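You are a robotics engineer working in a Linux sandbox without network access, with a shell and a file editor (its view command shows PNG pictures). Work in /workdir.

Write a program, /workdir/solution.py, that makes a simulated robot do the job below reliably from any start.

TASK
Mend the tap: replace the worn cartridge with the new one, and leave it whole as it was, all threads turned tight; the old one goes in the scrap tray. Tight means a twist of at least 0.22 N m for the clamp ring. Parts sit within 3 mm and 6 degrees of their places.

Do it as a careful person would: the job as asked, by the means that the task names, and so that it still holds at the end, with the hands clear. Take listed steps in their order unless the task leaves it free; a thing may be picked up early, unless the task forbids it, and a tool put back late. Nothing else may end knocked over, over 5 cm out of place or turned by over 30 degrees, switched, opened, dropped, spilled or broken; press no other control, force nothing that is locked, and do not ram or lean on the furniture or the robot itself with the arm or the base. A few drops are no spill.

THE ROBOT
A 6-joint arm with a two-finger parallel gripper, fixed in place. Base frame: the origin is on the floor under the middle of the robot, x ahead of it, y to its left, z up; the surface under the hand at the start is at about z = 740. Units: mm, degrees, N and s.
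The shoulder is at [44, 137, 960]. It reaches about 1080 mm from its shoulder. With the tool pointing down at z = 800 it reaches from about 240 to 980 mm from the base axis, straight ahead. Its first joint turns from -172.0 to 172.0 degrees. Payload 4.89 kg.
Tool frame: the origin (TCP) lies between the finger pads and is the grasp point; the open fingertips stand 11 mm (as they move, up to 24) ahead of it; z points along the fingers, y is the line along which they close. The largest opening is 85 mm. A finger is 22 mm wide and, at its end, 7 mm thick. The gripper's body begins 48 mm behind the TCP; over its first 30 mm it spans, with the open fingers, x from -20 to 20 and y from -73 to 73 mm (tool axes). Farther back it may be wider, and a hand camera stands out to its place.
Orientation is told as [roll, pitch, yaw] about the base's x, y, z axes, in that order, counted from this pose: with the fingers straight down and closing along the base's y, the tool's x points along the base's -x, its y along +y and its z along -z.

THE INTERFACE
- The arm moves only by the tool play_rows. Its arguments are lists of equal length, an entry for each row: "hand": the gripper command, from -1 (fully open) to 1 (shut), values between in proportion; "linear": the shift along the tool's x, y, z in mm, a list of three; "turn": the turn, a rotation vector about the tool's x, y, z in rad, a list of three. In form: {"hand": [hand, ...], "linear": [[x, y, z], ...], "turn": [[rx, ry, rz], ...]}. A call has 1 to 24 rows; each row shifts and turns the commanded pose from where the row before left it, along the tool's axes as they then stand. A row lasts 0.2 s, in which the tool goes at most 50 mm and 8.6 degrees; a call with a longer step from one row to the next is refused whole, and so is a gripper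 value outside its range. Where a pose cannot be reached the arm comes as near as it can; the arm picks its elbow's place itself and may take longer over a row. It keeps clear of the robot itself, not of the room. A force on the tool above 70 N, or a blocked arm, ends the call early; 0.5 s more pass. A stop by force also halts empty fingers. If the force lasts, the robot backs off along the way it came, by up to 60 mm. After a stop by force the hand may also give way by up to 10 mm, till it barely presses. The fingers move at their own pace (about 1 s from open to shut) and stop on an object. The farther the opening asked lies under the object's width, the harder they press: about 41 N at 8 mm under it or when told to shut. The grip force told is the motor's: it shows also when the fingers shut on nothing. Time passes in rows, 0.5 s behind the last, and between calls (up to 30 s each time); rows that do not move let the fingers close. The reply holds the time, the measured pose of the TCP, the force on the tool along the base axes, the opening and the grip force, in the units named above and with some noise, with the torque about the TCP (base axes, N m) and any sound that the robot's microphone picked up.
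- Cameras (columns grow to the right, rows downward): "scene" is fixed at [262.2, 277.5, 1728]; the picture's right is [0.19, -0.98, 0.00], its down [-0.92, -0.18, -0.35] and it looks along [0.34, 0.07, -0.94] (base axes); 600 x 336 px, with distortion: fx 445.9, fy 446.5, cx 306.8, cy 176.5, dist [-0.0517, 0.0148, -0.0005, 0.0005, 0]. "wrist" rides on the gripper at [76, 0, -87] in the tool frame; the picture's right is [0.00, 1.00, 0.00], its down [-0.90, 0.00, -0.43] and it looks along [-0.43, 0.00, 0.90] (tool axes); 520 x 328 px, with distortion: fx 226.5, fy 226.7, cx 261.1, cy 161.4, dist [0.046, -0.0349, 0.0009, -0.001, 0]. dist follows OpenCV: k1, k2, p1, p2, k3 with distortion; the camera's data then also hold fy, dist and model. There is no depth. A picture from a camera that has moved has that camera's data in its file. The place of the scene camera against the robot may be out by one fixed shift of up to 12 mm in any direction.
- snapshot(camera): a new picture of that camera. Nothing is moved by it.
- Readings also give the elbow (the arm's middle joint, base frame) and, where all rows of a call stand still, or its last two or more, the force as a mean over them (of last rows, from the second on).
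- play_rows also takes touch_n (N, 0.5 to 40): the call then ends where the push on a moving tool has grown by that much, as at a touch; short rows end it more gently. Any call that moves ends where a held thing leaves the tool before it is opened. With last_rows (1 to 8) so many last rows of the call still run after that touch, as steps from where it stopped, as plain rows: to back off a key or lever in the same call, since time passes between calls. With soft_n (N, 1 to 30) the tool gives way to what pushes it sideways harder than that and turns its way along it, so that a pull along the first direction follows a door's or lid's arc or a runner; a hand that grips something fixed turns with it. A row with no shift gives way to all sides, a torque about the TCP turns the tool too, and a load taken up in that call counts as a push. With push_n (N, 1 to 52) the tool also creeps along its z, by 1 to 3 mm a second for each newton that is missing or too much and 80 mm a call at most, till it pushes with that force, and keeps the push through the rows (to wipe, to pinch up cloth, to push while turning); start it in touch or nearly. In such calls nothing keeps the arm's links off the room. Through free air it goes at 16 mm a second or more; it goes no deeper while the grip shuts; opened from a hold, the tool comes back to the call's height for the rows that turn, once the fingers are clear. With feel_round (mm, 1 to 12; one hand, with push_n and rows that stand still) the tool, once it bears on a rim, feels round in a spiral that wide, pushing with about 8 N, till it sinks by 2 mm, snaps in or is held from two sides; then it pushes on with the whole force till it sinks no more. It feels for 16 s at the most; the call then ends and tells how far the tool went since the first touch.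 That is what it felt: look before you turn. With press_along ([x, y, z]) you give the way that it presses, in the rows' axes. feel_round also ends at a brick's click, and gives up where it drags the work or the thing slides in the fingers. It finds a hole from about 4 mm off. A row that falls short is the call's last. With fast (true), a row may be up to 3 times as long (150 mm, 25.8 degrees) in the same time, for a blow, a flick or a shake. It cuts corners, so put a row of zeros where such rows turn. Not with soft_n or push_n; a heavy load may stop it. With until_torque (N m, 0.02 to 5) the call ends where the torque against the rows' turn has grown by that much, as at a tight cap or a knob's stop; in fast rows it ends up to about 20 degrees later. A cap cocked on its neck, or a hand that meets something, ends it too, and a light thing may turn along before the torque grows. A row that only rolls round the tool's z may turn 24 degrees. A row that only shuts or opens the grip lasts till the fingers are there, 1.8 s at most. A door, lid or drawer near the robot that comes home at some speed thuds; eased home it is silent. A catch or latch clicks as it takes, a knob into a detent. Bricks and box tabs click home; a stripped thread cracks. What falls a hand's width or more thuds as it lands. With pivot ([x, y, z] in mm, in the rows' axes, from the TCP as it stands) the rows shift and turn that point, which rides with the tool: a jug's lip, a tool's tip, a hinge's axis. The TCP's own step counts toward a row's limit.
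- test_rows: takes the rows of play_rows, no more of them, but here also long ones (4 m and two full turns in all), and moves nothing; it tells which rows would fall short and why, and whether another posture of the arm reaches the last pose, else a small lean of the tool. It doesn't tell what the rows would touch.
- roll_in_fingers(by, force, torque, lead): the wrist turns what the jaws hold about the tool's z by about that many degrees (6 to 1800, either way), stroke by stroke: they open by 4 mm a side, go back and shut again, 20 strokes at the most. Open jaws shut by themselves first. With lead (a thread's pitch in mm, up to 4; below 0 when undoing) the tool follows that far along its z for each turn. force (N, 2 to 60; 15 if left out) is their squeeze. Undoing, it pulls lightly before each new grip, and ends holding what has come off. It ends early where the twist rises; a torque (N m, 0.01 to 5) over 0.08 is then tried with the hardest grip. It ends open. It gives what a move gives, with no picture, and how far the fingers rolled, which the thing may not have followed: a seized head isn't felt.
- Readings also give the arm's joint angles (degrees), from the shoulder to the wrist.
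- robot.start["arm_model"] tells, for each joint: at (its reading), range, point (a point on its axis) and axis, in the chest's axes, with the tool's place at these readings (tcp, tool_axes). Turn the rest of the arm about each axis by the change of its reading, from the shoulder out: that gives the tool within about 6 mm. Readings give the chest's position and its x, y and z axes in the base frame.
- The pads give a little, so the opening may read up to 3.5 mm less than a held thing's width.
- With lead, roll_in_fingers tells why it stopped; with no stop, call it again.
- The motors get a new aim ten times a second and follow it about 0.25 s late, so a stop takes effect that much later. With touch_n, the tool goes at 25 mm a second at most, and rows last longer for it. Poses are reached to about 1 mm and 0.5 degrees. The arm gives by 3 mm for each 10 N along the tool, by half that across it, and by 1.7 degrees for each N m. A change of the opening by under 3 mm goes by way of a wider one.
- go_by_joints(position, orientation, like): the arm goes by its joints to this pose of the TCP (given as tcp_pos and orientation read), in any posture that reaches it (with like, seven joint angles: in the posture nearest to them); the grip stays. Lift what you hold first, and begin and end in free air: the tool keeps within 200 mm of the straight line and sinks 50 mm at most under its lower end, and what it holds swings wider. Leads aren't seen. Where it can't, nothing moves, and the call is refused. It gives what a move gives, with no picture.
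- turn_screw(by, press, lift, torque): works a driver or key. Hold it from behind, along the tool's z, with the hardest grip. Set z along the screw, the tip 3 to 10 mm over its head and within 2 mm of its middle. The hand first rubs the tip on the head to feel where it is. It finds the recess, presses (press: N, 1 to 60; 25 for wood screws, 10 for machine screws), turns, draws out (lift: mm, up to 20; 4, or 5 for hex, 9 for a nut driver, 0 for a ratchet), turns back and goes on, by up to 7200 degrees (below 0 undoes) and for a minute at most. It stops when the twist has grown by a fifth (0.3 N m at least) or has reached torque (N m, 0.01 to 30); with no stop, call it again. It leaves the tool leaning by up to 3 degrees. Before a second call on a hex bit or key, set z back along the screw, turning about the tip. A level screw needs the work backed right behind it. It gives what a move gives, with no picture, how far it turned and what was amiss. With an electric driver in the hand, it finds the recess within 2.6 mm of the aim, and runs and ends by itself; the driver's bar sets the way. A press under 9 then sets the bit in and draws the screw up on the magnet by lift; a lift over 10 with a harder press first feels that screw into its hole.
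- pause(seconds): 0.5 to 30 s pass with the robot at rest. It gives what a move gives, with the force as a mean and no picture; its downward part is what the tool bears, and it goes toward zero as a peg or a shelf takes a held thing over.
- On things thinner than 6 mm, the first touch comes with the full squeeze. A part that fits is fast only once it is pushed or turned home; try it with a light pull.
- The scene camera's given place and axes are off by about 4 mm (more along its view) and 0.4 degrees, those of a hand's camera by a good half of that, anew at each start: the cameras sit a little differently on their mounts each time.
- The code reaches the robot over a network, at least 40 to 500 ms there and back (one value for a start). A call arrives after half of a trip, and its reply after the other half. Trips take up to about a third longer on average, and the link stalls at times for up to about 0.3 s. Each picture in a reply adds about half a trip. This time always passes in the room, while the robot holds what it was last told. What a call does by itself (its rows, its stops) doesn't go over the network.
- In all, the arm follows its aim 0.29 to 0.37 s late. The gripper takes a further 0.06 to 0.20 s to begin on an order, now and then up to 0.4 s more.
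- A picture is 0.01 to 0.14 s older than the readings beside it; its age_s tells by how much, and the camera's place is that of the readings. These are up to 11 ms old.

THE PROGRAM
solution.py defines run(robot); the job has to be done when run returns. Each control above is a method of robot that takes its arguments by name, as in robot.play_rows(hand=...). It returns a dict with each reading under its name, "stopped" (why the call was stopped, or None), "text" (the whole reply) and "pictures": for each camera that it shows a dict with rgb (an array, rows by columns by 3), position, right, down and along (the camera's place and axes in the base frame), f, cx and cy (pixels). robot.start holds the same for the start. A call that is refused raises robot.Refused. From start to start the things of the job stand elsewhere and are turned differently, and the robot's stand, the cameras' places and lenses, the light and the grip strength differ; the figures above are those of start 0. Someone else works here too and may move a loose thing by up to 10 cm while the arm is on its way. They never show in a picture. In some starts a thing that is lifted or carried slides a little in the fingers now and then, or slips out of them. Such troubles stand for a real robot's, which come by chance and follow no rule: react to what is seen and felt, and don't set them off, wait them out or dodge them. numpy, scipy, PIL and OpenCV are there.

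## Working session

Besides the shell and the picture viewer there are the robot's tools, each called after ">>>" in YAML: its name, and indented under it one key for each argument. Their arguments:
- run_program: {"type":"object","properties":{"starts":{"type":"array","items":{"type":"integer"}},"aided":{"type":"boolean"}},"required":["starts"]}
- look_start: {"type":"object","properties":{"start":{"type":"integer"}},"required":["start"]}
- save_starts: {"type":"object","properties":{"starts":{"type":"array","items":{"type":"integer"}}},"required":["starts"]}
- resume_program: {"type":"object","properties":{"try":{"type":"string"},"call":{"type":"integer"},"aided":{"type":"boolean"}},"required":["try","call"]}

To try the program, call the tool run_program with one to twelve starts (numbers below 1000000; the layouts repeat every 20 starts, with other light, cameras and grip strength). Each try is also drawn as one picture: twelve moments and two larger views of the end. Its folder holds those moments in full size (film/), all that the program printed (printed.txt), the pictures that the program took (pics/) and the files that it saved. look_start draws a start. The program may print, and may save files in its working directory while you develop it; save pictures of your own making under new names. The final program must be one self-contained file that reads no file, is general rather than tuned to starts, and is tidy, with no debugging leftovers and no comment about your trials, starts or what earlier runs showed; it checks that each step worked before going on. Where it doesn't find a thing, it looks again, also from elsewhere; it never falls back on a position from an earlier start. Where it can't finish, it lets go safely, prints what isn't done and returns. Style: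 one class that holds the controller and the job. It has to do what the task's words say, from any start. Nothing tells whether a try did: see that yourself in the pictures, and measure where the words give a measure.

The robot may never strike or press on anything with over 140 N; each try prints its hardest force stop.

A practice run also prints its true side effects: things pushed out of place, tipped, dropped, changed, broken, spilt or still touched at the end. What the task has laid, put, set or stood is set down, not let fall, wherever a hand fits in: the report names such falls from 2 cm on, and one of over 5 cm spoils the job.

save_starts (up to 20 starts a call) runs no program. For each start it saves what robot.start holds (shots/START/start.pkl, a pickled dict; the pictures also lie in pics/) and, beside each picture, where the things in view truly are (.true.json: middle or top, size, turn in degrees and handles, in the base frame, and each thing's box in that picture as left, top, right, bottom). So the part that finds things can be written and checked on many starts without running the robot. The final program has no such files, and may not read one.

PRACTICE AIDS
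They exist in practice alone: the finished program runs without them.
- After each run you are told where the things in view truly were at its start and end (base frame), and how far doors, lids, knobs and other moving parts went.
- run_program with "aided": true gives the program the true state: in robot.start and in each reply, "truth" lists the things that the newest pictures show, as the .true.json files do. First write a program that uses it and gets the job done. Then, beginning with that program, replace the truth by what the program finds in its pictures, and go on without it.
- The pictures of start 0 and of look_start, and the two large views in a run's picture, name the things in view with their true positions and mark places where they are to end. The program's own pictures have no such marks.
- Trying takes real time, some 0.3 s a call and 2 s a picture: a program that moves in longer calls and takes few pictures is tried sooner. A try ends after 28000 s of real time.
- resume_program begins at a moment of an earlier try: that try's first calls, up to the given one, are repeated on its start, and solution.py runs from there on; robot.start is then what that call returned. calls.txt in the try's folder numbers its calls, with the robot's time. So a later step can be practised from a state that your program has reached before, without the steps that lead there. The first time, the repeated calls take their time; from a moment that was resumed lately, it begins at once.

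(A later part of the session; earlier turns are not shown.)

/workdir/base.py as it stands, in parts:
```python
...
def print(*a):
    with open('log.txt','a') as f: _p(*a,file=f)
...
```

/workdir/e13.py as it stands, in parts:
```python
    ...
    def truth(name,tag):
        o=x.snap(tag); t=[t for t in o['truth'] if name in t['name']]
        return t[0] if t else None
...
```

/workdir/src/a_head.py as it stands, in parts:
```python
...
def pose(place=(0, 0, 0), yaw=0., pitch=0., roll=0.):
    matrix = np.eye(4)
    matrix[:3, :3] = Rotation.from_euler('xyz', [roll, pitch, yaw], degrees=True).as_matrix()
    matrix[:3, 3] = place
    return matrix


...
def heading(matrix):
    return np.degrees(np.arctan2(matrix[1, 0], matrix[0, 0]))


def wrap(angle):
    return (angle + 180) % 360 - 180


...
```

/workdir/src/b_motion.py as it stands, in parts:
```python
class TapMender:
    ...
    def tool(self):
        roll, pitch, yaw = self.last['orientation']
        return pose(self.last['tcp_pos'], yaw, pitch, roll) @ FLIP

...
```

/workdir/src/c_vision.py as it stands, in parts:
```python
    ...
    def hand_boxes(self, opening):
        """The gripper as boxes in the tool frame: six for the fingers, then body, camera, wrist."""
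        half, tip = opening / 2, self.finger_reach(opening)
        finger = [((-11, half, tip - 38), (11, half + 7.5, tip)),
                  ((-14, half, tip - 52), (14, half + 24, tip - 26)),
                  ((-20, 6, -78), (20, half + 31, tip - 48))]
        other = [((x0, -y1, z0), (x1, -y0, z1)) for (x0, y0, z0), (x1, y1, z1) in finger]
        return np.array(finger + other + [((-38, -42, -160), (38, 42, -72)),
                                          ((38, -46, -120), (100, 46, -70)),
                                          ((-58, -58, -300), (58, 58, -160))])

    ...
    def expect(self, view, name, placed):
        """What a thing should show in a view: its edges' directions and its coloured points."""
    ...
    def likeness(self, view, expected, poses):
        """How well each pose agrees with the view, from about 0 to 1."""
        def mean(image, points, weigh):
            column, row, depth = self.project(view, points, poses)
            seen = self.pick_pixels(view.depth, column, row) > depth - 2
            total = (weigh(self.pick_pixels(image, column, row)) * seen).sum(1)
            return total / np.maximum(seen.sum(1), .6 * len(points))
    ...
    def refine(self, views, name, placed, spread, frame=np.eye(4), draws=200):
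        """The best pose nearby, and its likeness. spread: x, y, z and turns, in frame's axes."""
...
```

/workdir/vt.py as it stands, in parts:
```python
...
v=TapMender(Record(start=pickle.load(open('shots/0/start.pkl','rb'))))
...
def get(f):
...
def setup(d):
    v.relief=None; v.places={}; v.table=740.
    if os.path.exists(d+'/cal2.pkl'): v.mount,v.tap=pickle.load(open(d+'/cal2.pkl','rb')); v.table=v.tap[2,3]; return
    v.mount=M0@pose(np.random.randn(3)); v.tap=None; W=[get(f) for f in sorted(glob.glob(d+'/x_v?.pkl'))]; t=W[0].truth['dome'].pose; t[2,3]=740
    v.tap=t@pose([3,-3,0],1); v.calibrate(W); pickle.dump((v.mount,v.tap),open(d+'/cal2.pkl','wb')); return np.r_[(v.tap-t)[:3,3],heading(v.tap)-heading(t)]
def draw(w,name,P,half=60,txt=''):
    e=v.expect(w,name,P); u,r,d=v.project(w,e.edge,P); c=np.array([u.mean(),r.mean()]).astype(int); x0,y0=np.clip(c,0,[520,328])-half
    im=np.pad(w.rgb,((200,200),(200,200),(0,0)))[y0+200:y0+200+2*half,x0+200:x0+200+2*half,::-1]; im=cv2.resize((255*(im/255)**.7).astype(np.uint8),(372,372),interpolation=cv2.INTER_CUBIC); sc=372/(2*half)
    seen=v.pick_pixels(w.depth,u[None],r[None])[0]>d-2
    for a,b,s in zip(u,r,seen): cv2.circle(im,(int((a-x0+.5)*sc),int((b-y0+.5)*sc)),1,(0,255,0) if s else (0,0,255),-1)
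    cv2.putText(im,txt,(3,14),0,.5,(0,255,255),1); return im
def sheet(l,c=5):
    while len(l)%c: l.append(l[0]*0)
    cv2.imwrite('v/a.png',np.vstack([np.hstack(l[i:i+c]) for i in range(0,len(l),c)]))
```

View /workdir/v/a.png

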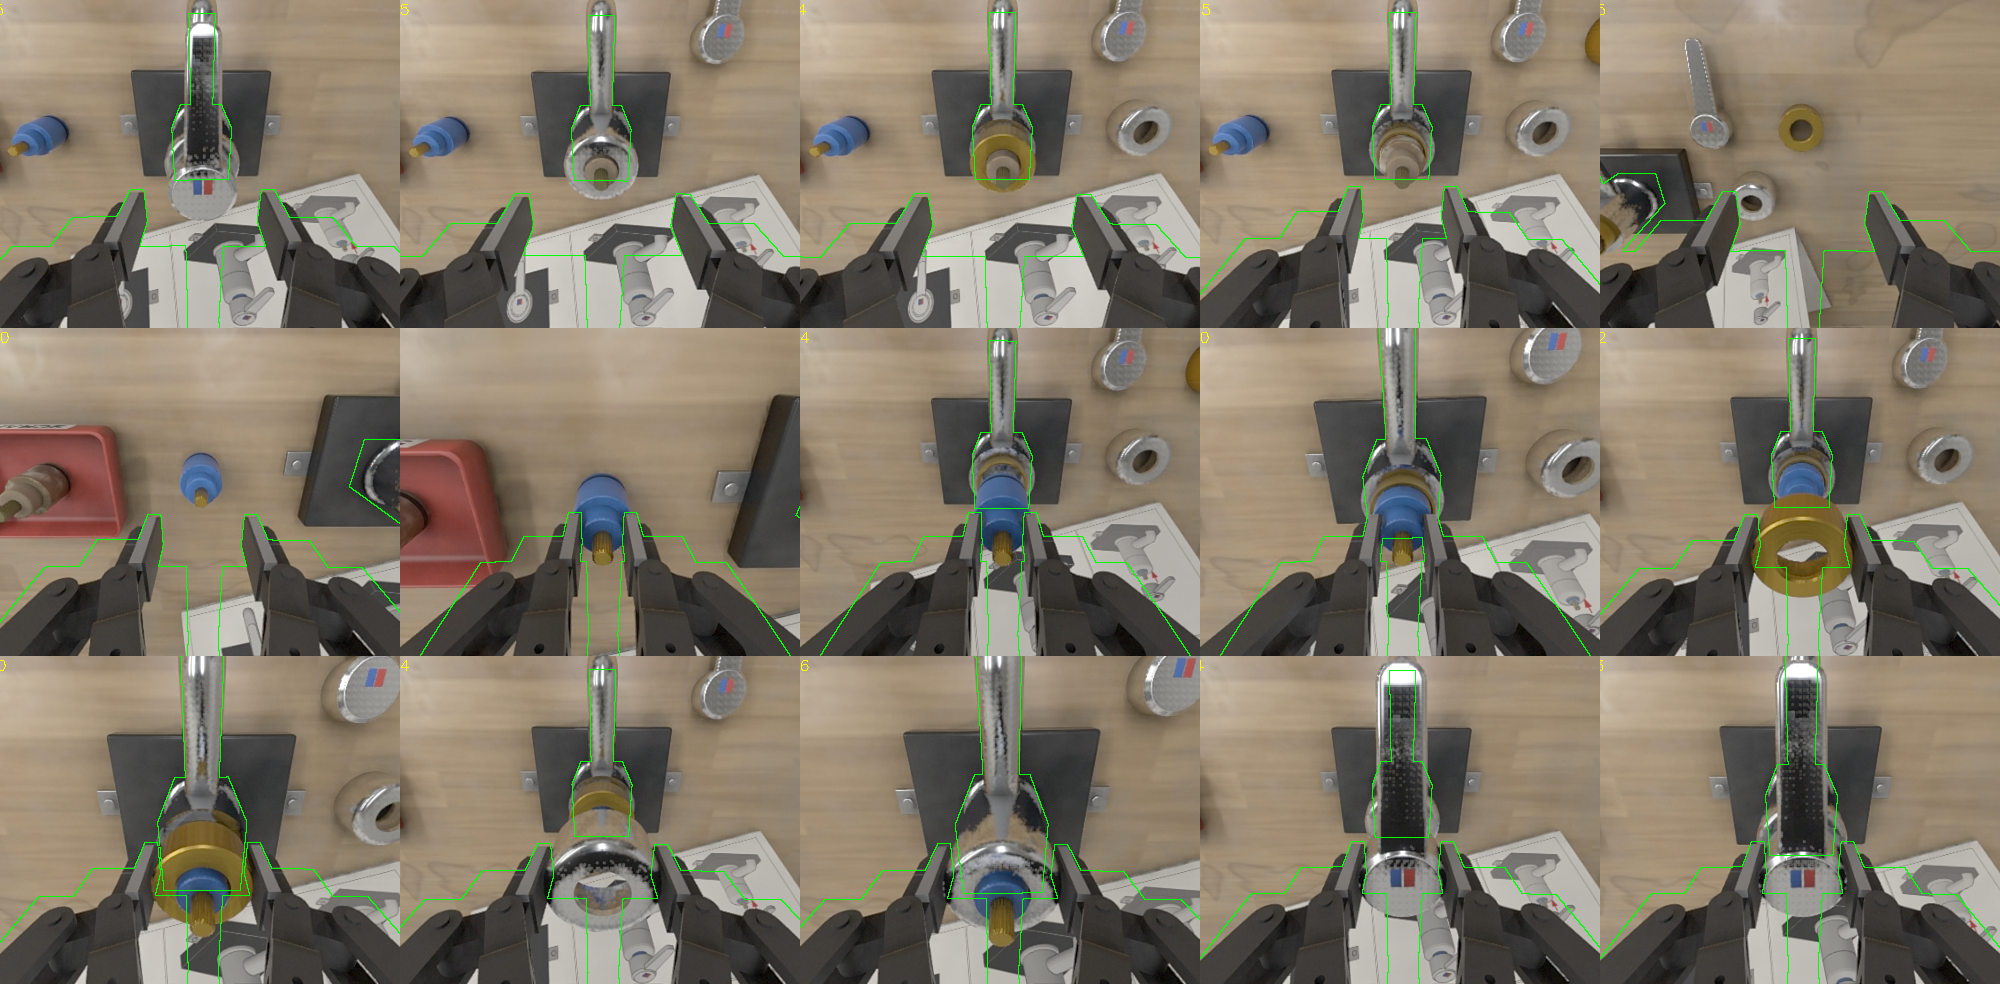

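```bash
cd /workdir; sed -i 's/((-20, 6, -78), (20, half + 31, tip - 48))/((-20, half, -78), (20, half + 31, tip - 48))/' src/c_vision.py; cat > t.py <<'E'
from vt import *
L=[]
for d in ('013_start24','013_start34','013_start35'):
  setup('runs/'+d)
  for k,n in (('n','new'),('r','ring'),('d','dome'),('l','lever')):
    for i in (2,3):
        w=get(f'runs/{d}/x_{k}{i}.pkl')
        nominal=w.tool@FLIP@pose((0,0,-THINGS[n].grip))
        t0=time.time()
        f=v.refine([w],n,nominal,[3,.3,5,1,6,6*(n=='lever')],frame=nominal,draws=800)
        rel=np.linalg.inv(nominal)@f.pose
        tr=w.truth.get(n)
        e=(np.linalg.inv(nominal)@tr.pose)[:3,3] if tr else None
        print(d,n,i,'%.2f'%f.score,rel[:3,3],Rotation.from_matrix(rel[:3,:3]).as_rotvec(degrees=True),'true',e,tr and (tr.tilt,round(wrap(heading(tr.pose)-heading(nominal)),1)),round(time.time()-t0,1))
        if i==3: L.append(draw(w,n,f.pose,100 if n!='lever' else 150,'%.2f'%f.score))
sheet(L,4)
E
python t.py
```

```text
013_start24 new 2 0.77 [-0.19 -0.71 -2.79] [-1.05 -0.3  -0.  ] true [-1.41 -0.21 -0.6 ] (0, np.float64(5.3)) 0.1
013_start24 new 3 0.76 [-2.09 -0.11 -4.71] [-0.1   4.41  0.  ] true [-1.01  0.4  -0.4 ] (0, np.float64(5.8)) 0.1
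013_start24 ring 2 0.85 [2.2  0.21 1.08] [ 1.41 -2.69 -0.  ] true [ 1.7  -0.42  2.4 ] (0, np.float64(-178.9)) 0.1
013_start24 ring 3 0.84 [ 1.81 -0.22  1.78] [ 0.23 -2.58  0.  ] true [0.6  0.08 2.2 ] (0, np.float64(-178.9)) 0.1
013_start24 dome 2 0.72 [ 1.53 -0.21 -0.47] [0.08 0.58 0.  ] true [-0.1   0.05  0.5 ] (0, np.float64(0.3)) 0.1
013_start24 dome 3 0.73 [-1.87  0.28  1.62] [ 1.3   4.89 -0.  ] true [0.25 0.09 0.5 ] (0, np.float64(0.8)) 0.1
013_start24 lever 2 0.78 [ 2.93  0.22 -4.28] [-1.26 -0.77  1.92] true [-1.17 -0.01  0.7 ] (0, np.float64(0.9)) 0.1
013_start24 lever 3 0.75 [ 1.81  0.   -2.98] [-0.8   3.63  0.91] true [-1.6   0.09  0.4 ] (0, np.float64(0.9)) 0.1
013_start34 new 2 0.77 [ 1.05 -0.3  -1.33] [-0.51 -0.23 -0.  ] true [0.61 0.   0.  ] (0, np.float64(90.0)) 0.1
013_start34 new 3 0.76 [ 1.13 -0.43 -0.46] [-0.57 -0.74  0.  ] true [0.52 0.6  0.2 ] (0, np.float64(90.0)) 0.1
013_start34 ring 2 0.84 [-0.16 -0.13  1.64] [ 0.28 -1.96  0.  ] true [-0.68  0.54  2.3 ] (0, np.float64(-33.9)) 0.1
013_start34 ring 3 0.84 [1.07 0.1  0.82] [ 1.47 -3.08  0.  ] true [-0.3  -0.14  1.7 ] (0, np.float64(-33.9)) 0.1
013_start34 dome 2 0.71 [-2.18 -0.28  0.88] [-0.46  5.88 -0.  ] true [-0.8  0.4 -0.2] (0, np.float64(-6.1)) 0.1
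013_start34 dome 3 0.72 [-1.64 -0.17  1.97] [-0.13  0.44 -0.  ] true [-0.1  0.5  0.1] (0, np.float64(-6.1)) 0.1
013_start34 lever 2 0.78 [ 2.47  0.13 -5.46] [-2.55  1.96  1.41] true [-2.97 -0.33  0.7 ] (0, np.float64(-0.9)) 0.1Traceback (most recent call last):
  File "/workdir/t.py", line 7, in <module>
    w=get(f'runs/{d}/x_{k}{i}.pkl')
  File "/workdir/vt.py", line 8, in get
    d=pickle.load(open(f,'rb')); v.last={'opening':d['opening']}
                  ~~~~^^^^^^^^
FileNotFoundError: [Errno 2] No such file or directory: 'runs/013_start34/x_l3.pkl'
```

View /workdir/v/a.png

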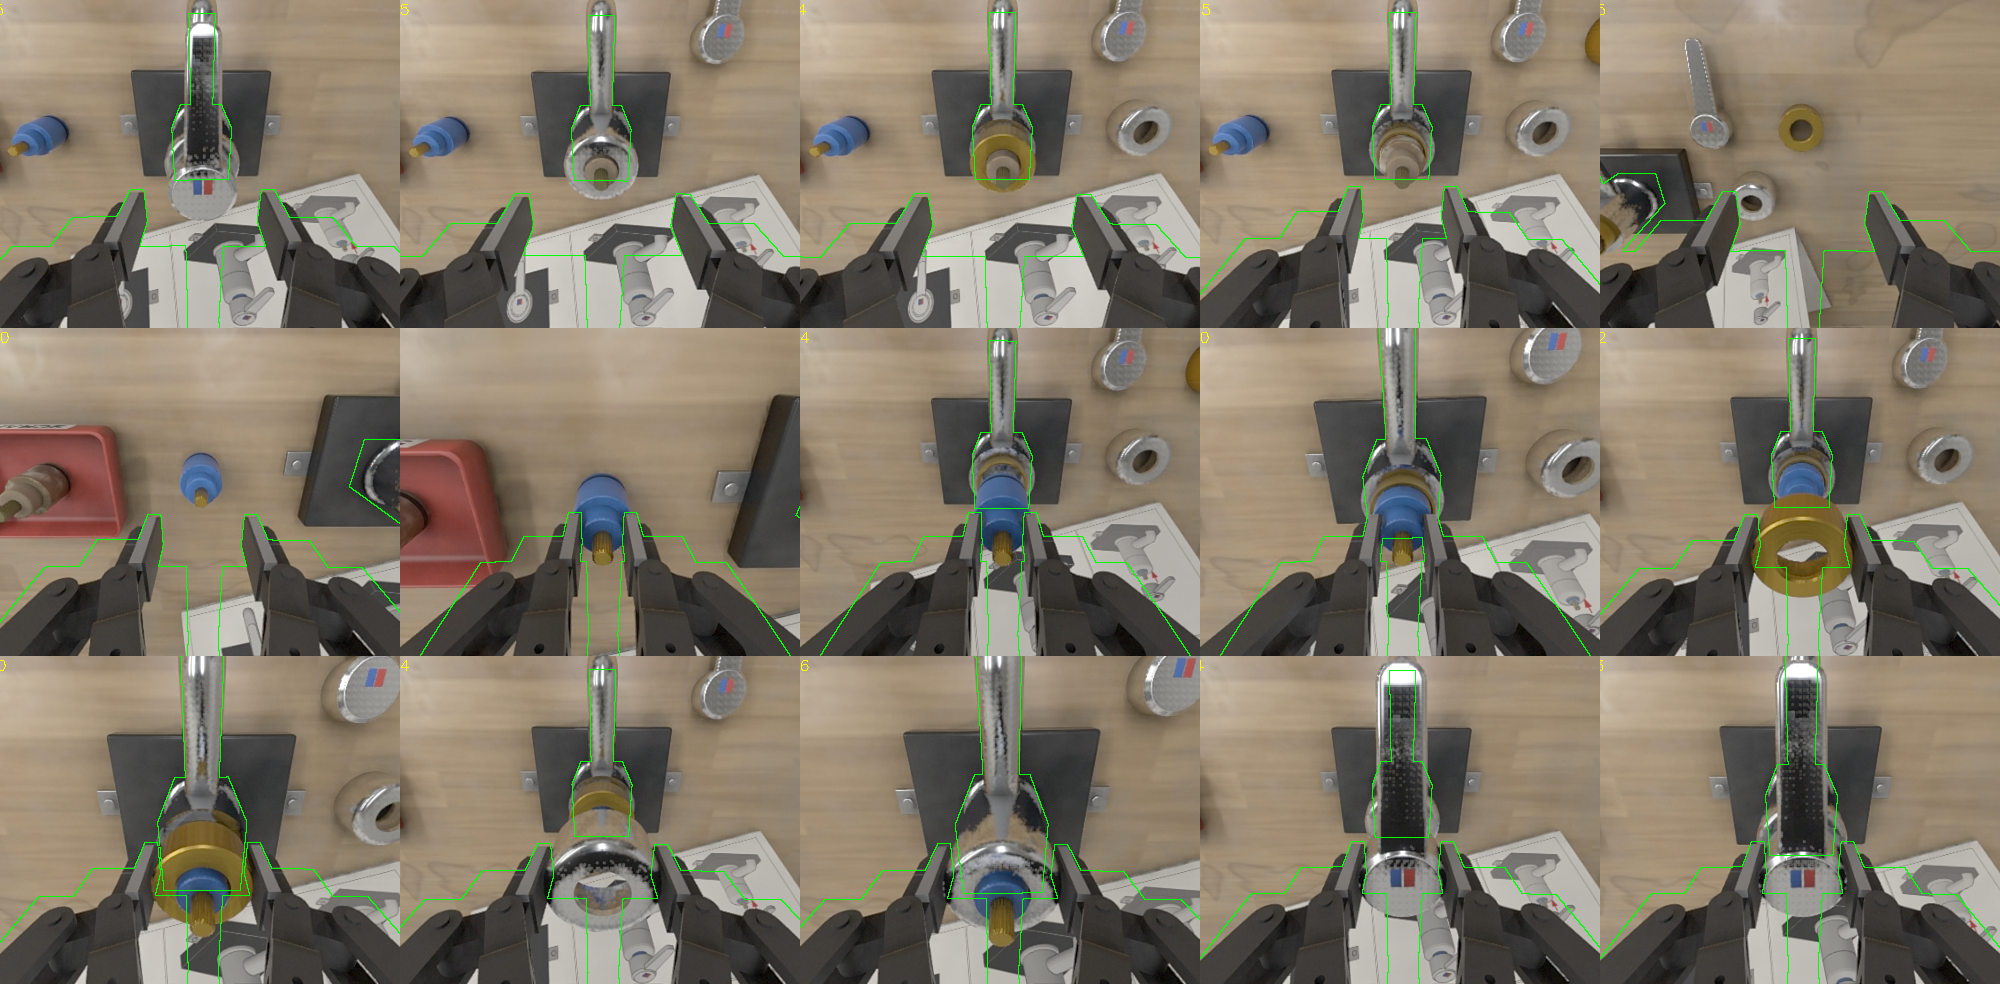

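```bash
cd /workdir; grep -l feel_round e*.py; grep -n -B6 -A10 feel_round e10.py | cut -c1-220 | head -50; cat > t.py <<'E'
from vt import *
from collections import defaultdict
R=defaultdict(list)
for d in sorted(glob.glob('runs/01[23]_start*')):
  setup(d)
  for tag,n,ab in (('l0','lever',None),('d0','dome','lever'),('r0','ring','dome'),('w0','worn','ring')):
    if not os.path.exists(f'{d}/x_{tag}.pkl'): continue
    w=get(f'{d}/x_{tag}.pkl')
    def seat(n): return v.tap@pose((0,0,THINGS[n].seat))
    f=v.refine([w],n,seat(n),[0,0,3,0,0,3*(n=='lever')],frame=v.tap)
    rel=np.linalg.inv(seat(n))@f.pose
    def wide(n):
        return max((v.refine([w],n,seat(n)@pose((0,0,z)),[3,3,6,8,8,25*(n=='lever')],frame=v.tap,draws=600) for z in (3,15,30)),key=lambda f:f.score)
    g=wide(n); r2=np.linalg.inv(seat(n))@g.pose
    R[n].append([f.score,rel[2,3],heading(rel),g.score,*r2[:3,3]])
    if ab: R['no '+ab].append([v.refine([w],ab,seat(ab),[0,0,3,0,0,3*(ab=='lever')],frame=v.tap).score,wide(ab).score])
for k,a in R.items():
    a=np.array(a); print(k,len(a),'\n  mean',a.mean(0),'\n  min ',a.min(0),'\n  max ',a.max(0))
E
python t.py
```

```text
e10.py
34-        print('INSERT',name,'in hand',d.round(1),t['tilt'],'offset',e.round(1))
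35-        x.quiet=False
36-        x.go([*(tap-d[:2]+e),zh-d[2]],yaw)
37-        x.go([*(tap-d[:2]+e),zs-d[2]-3],yaw,step=3,touch_n=5); print('  above seat',round(x.p[2]+d[2]-zs,1))
38-        x.rel(hold=5,push_n=8); print('  above seat',round(x.p[2]+d[2]-zs,1))
39-        if x.p[2]+d[2]-zs>2:
40:            x.rel(hold=3,push_n=12,feel_round=5); print('  above seat',round(x.p[2]+d[2]-zs,1))
41-        if name!='ring': x.rel(hold=5,push_n=18)
42-        x.sync(); x.quiet=True
43-        c,t=where(name,tag+'4'); print('  result',(c-[*tap,zs]).round(1),t['yaw'],t['tilt'])
44-        if abs(c[2]-zs)>2: raise Abort()
45-    x.go([*x.p[:2],1080],0); x.go([*tap,1080],yaw); x.snap('h0')
46-    for i,(dy,pi,dist) in enumerate(((0,0,190),(-80,0,190),(80,0,190),(0,25,190),(0,-20,190))):
47-        x.look([*tap,830],dist,yaw+dy,pi); x.snap(f'v{i}')
48-    x.go([*tap,930],yaw)
49-    off('lever',884,spots[0],763,62,'l'); off('dome',847,spots[1],767,76,'d')
50-    x.go([*tap,915],yaw); x.snap('r0'); x.go([*tap,847],yaw); x.grip(0)
lever 24 
  mean [ 0.68 -1.17 -0.14  0.73  2.62 -0.15 -4.33] 
  min  [ 0.65 -2.07 -0.94  0.69 -1.81 -2.61 -7.7 ] 
  max  [ 0.73 -0.1   0.82  0.78  6.6   1.81  0.36]
dome 24 
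  mean [ 0.67  0.22 -0.    0.77  2.79 -0.47 -4.02] 
  min  [ 0.61  0.01 -0.    0.73  1.41 -2.09 -6.71] 
  max  [ 0.71  1.95  0.    0.81  4.51  2.29 -2.26]
no lever 24 
  mean [0.33 0.5 ] 
  min  [0.25 0.4 ] 
  max  [0.54 0.55]
ring 23 
  mean [ 0.69 -2.   -0.    0.7   1.27 -0.19 -3.36] 
  min  [ 0.66 -3.04 -0.    0.67 -0.37 -2.58 -5.2 ] 
  max  [ 0.71  0.43  0.    0.72  4.49  0.53 -2.2 ]
no dome 23 
  mean [0.38 0.52] 
  min  [0.36 0.46] 
  max  [0.4  0.55]
worn 4 
  mean [ 0.55 -1.02  0.    0.59 -2.02 -0.55  0.57] 
  min  [ 0.53 -1.53 -0.    0.57 -2.53 -0.71 -0.23] 
  max  [ 0.58 -0.65  0.    0.62 -1.76 -0.44  1.93]
no ring 4 
  mean [0.21 0.4 ] 
  min  [0.19 0.38] 
  max  [0.22 0.43]
```

```bash
cd /workdir; ls runs/013_start*/x_[nrdl]3.pkl | wc -l; cat > t.py <<'E'
from vt import *
for d in sorted(glob.glob('runs/013_start*')):
  setup(d)
  for k,n in (('n','new'),('r','ring'),('d','dome'),('l','lever')):
    if not os.path.exists(f'{d}/x_{k}3.pkl'): continue
    w=get(f'{d}/x_{k}2.pkl'); nominal=w.tool@FLIP@pose((0,0,-THINGS[n].grip))
    f=v.refine([w],n,nominal,[2,.3,2,1,3,3*(n=='lever')],frame=nominal)
    rel=np.linalg.inv(w.tool)@f.pose
    w=get(f'{d}/x_{k}3.pkl'); P=w.tool@rel
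    def sc(P): return v.likeness(w,v.expect(w,n,P),P[None])[0]
    c=pose((0,0,THINGS[n].grip-12)); ci=np.linalg.inv(c)
    print(d[-2:],n,'%.2f -> %.2f'%(f.score,sc(P)),'z',np.array([sc(P@pose((0,0,-z))) for z in (1,2,3,5,10,20)]),'x',np.array([sc(P@pose((z,0,0))) for z in (-3,3)]),'tilt',np.array([sc(P@c@pose(pitch=z)@ci) for z in (-10,-5,5,10)]),'yaw',np.array([sc(P@pose(yaw=z)) for z in (2,4)]) if n=='lever' else '')
E
python t.py
```

```text
11
24 new 0.77 -> 0.76 z [0.71 0.61 0.54 0.47 0.44 0.26] x [0.46 0.54] tilt [0.56 0.66 0.69 0.63] yaw 
24 ring 0.85 -> 0.81 z [0.75 0.65 0.52 0.42 0.39 0.28] x [0.44 0.6 ] tilt [0.6  0.7  0.76 0.69] yaw 
24 dome 0.73 -> 0.61 z [0.55 0.54 0.57 0.46 0.38 0.29] x [0.54 0.43] tilt [0.44 0.49 0.65 0.58] yaw 
24 lever 0.76 -> 0.72 z [0.67 0.6  0.56 0.56 0.43 0.27] x [0.57 0.57] tilt [0.57 0.63 0.66 0.52] yaw [0.54 0.39]
34 new 0.77 -> 0.75 z [0.71 0.59 0.52 0.47 0.46 0.24] x [0.44 0.53] tilt [0.55 0.66 0.62 0.56] yaw 
34 ring 0.84 -> 0.82 z [0.75 0.66 0.54 0.43 0.41 0.3 ] x [0.46 0.61] tilt [0.64 0.74 0.76 0.63] yaw 
34 dome 0.70 -> 0.58 z [0.51 0.51 0.5  0.47 0.41 0.25] x [0.51 0.41] tilt [0.43 0.48 0.58 0.53] yaw 
35 new 0.74 -> 0.75 z [0.71 0.64 0.57 0.49 0.45 0.29] x [0.5  0.54] tilt [0.59 0.67 0.62 0.59] yaw 
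35 ring 0.84 -> 0.81 z [0.76 0.68 0.58 0.47 0.42 0.31] x [0.46 0.57] tilt [0.6  0.71 0.74 0.6 ] yaw 
35 dome 0.73 -> 0.69 z [0.59 0.57 0.52 0.42 0.39 0.26] x [0.52 0.48] tilt [0.56 0.68 0.59 0.51] yaw 
35 lever 0.78 -> 0.58 z [0.56 0.55 0.53 0.51 0.41 0.32] x [0.54 0.52] tilt [0.52 0.55 0.6  0.5 ] yaw [0.68 0.46]
```

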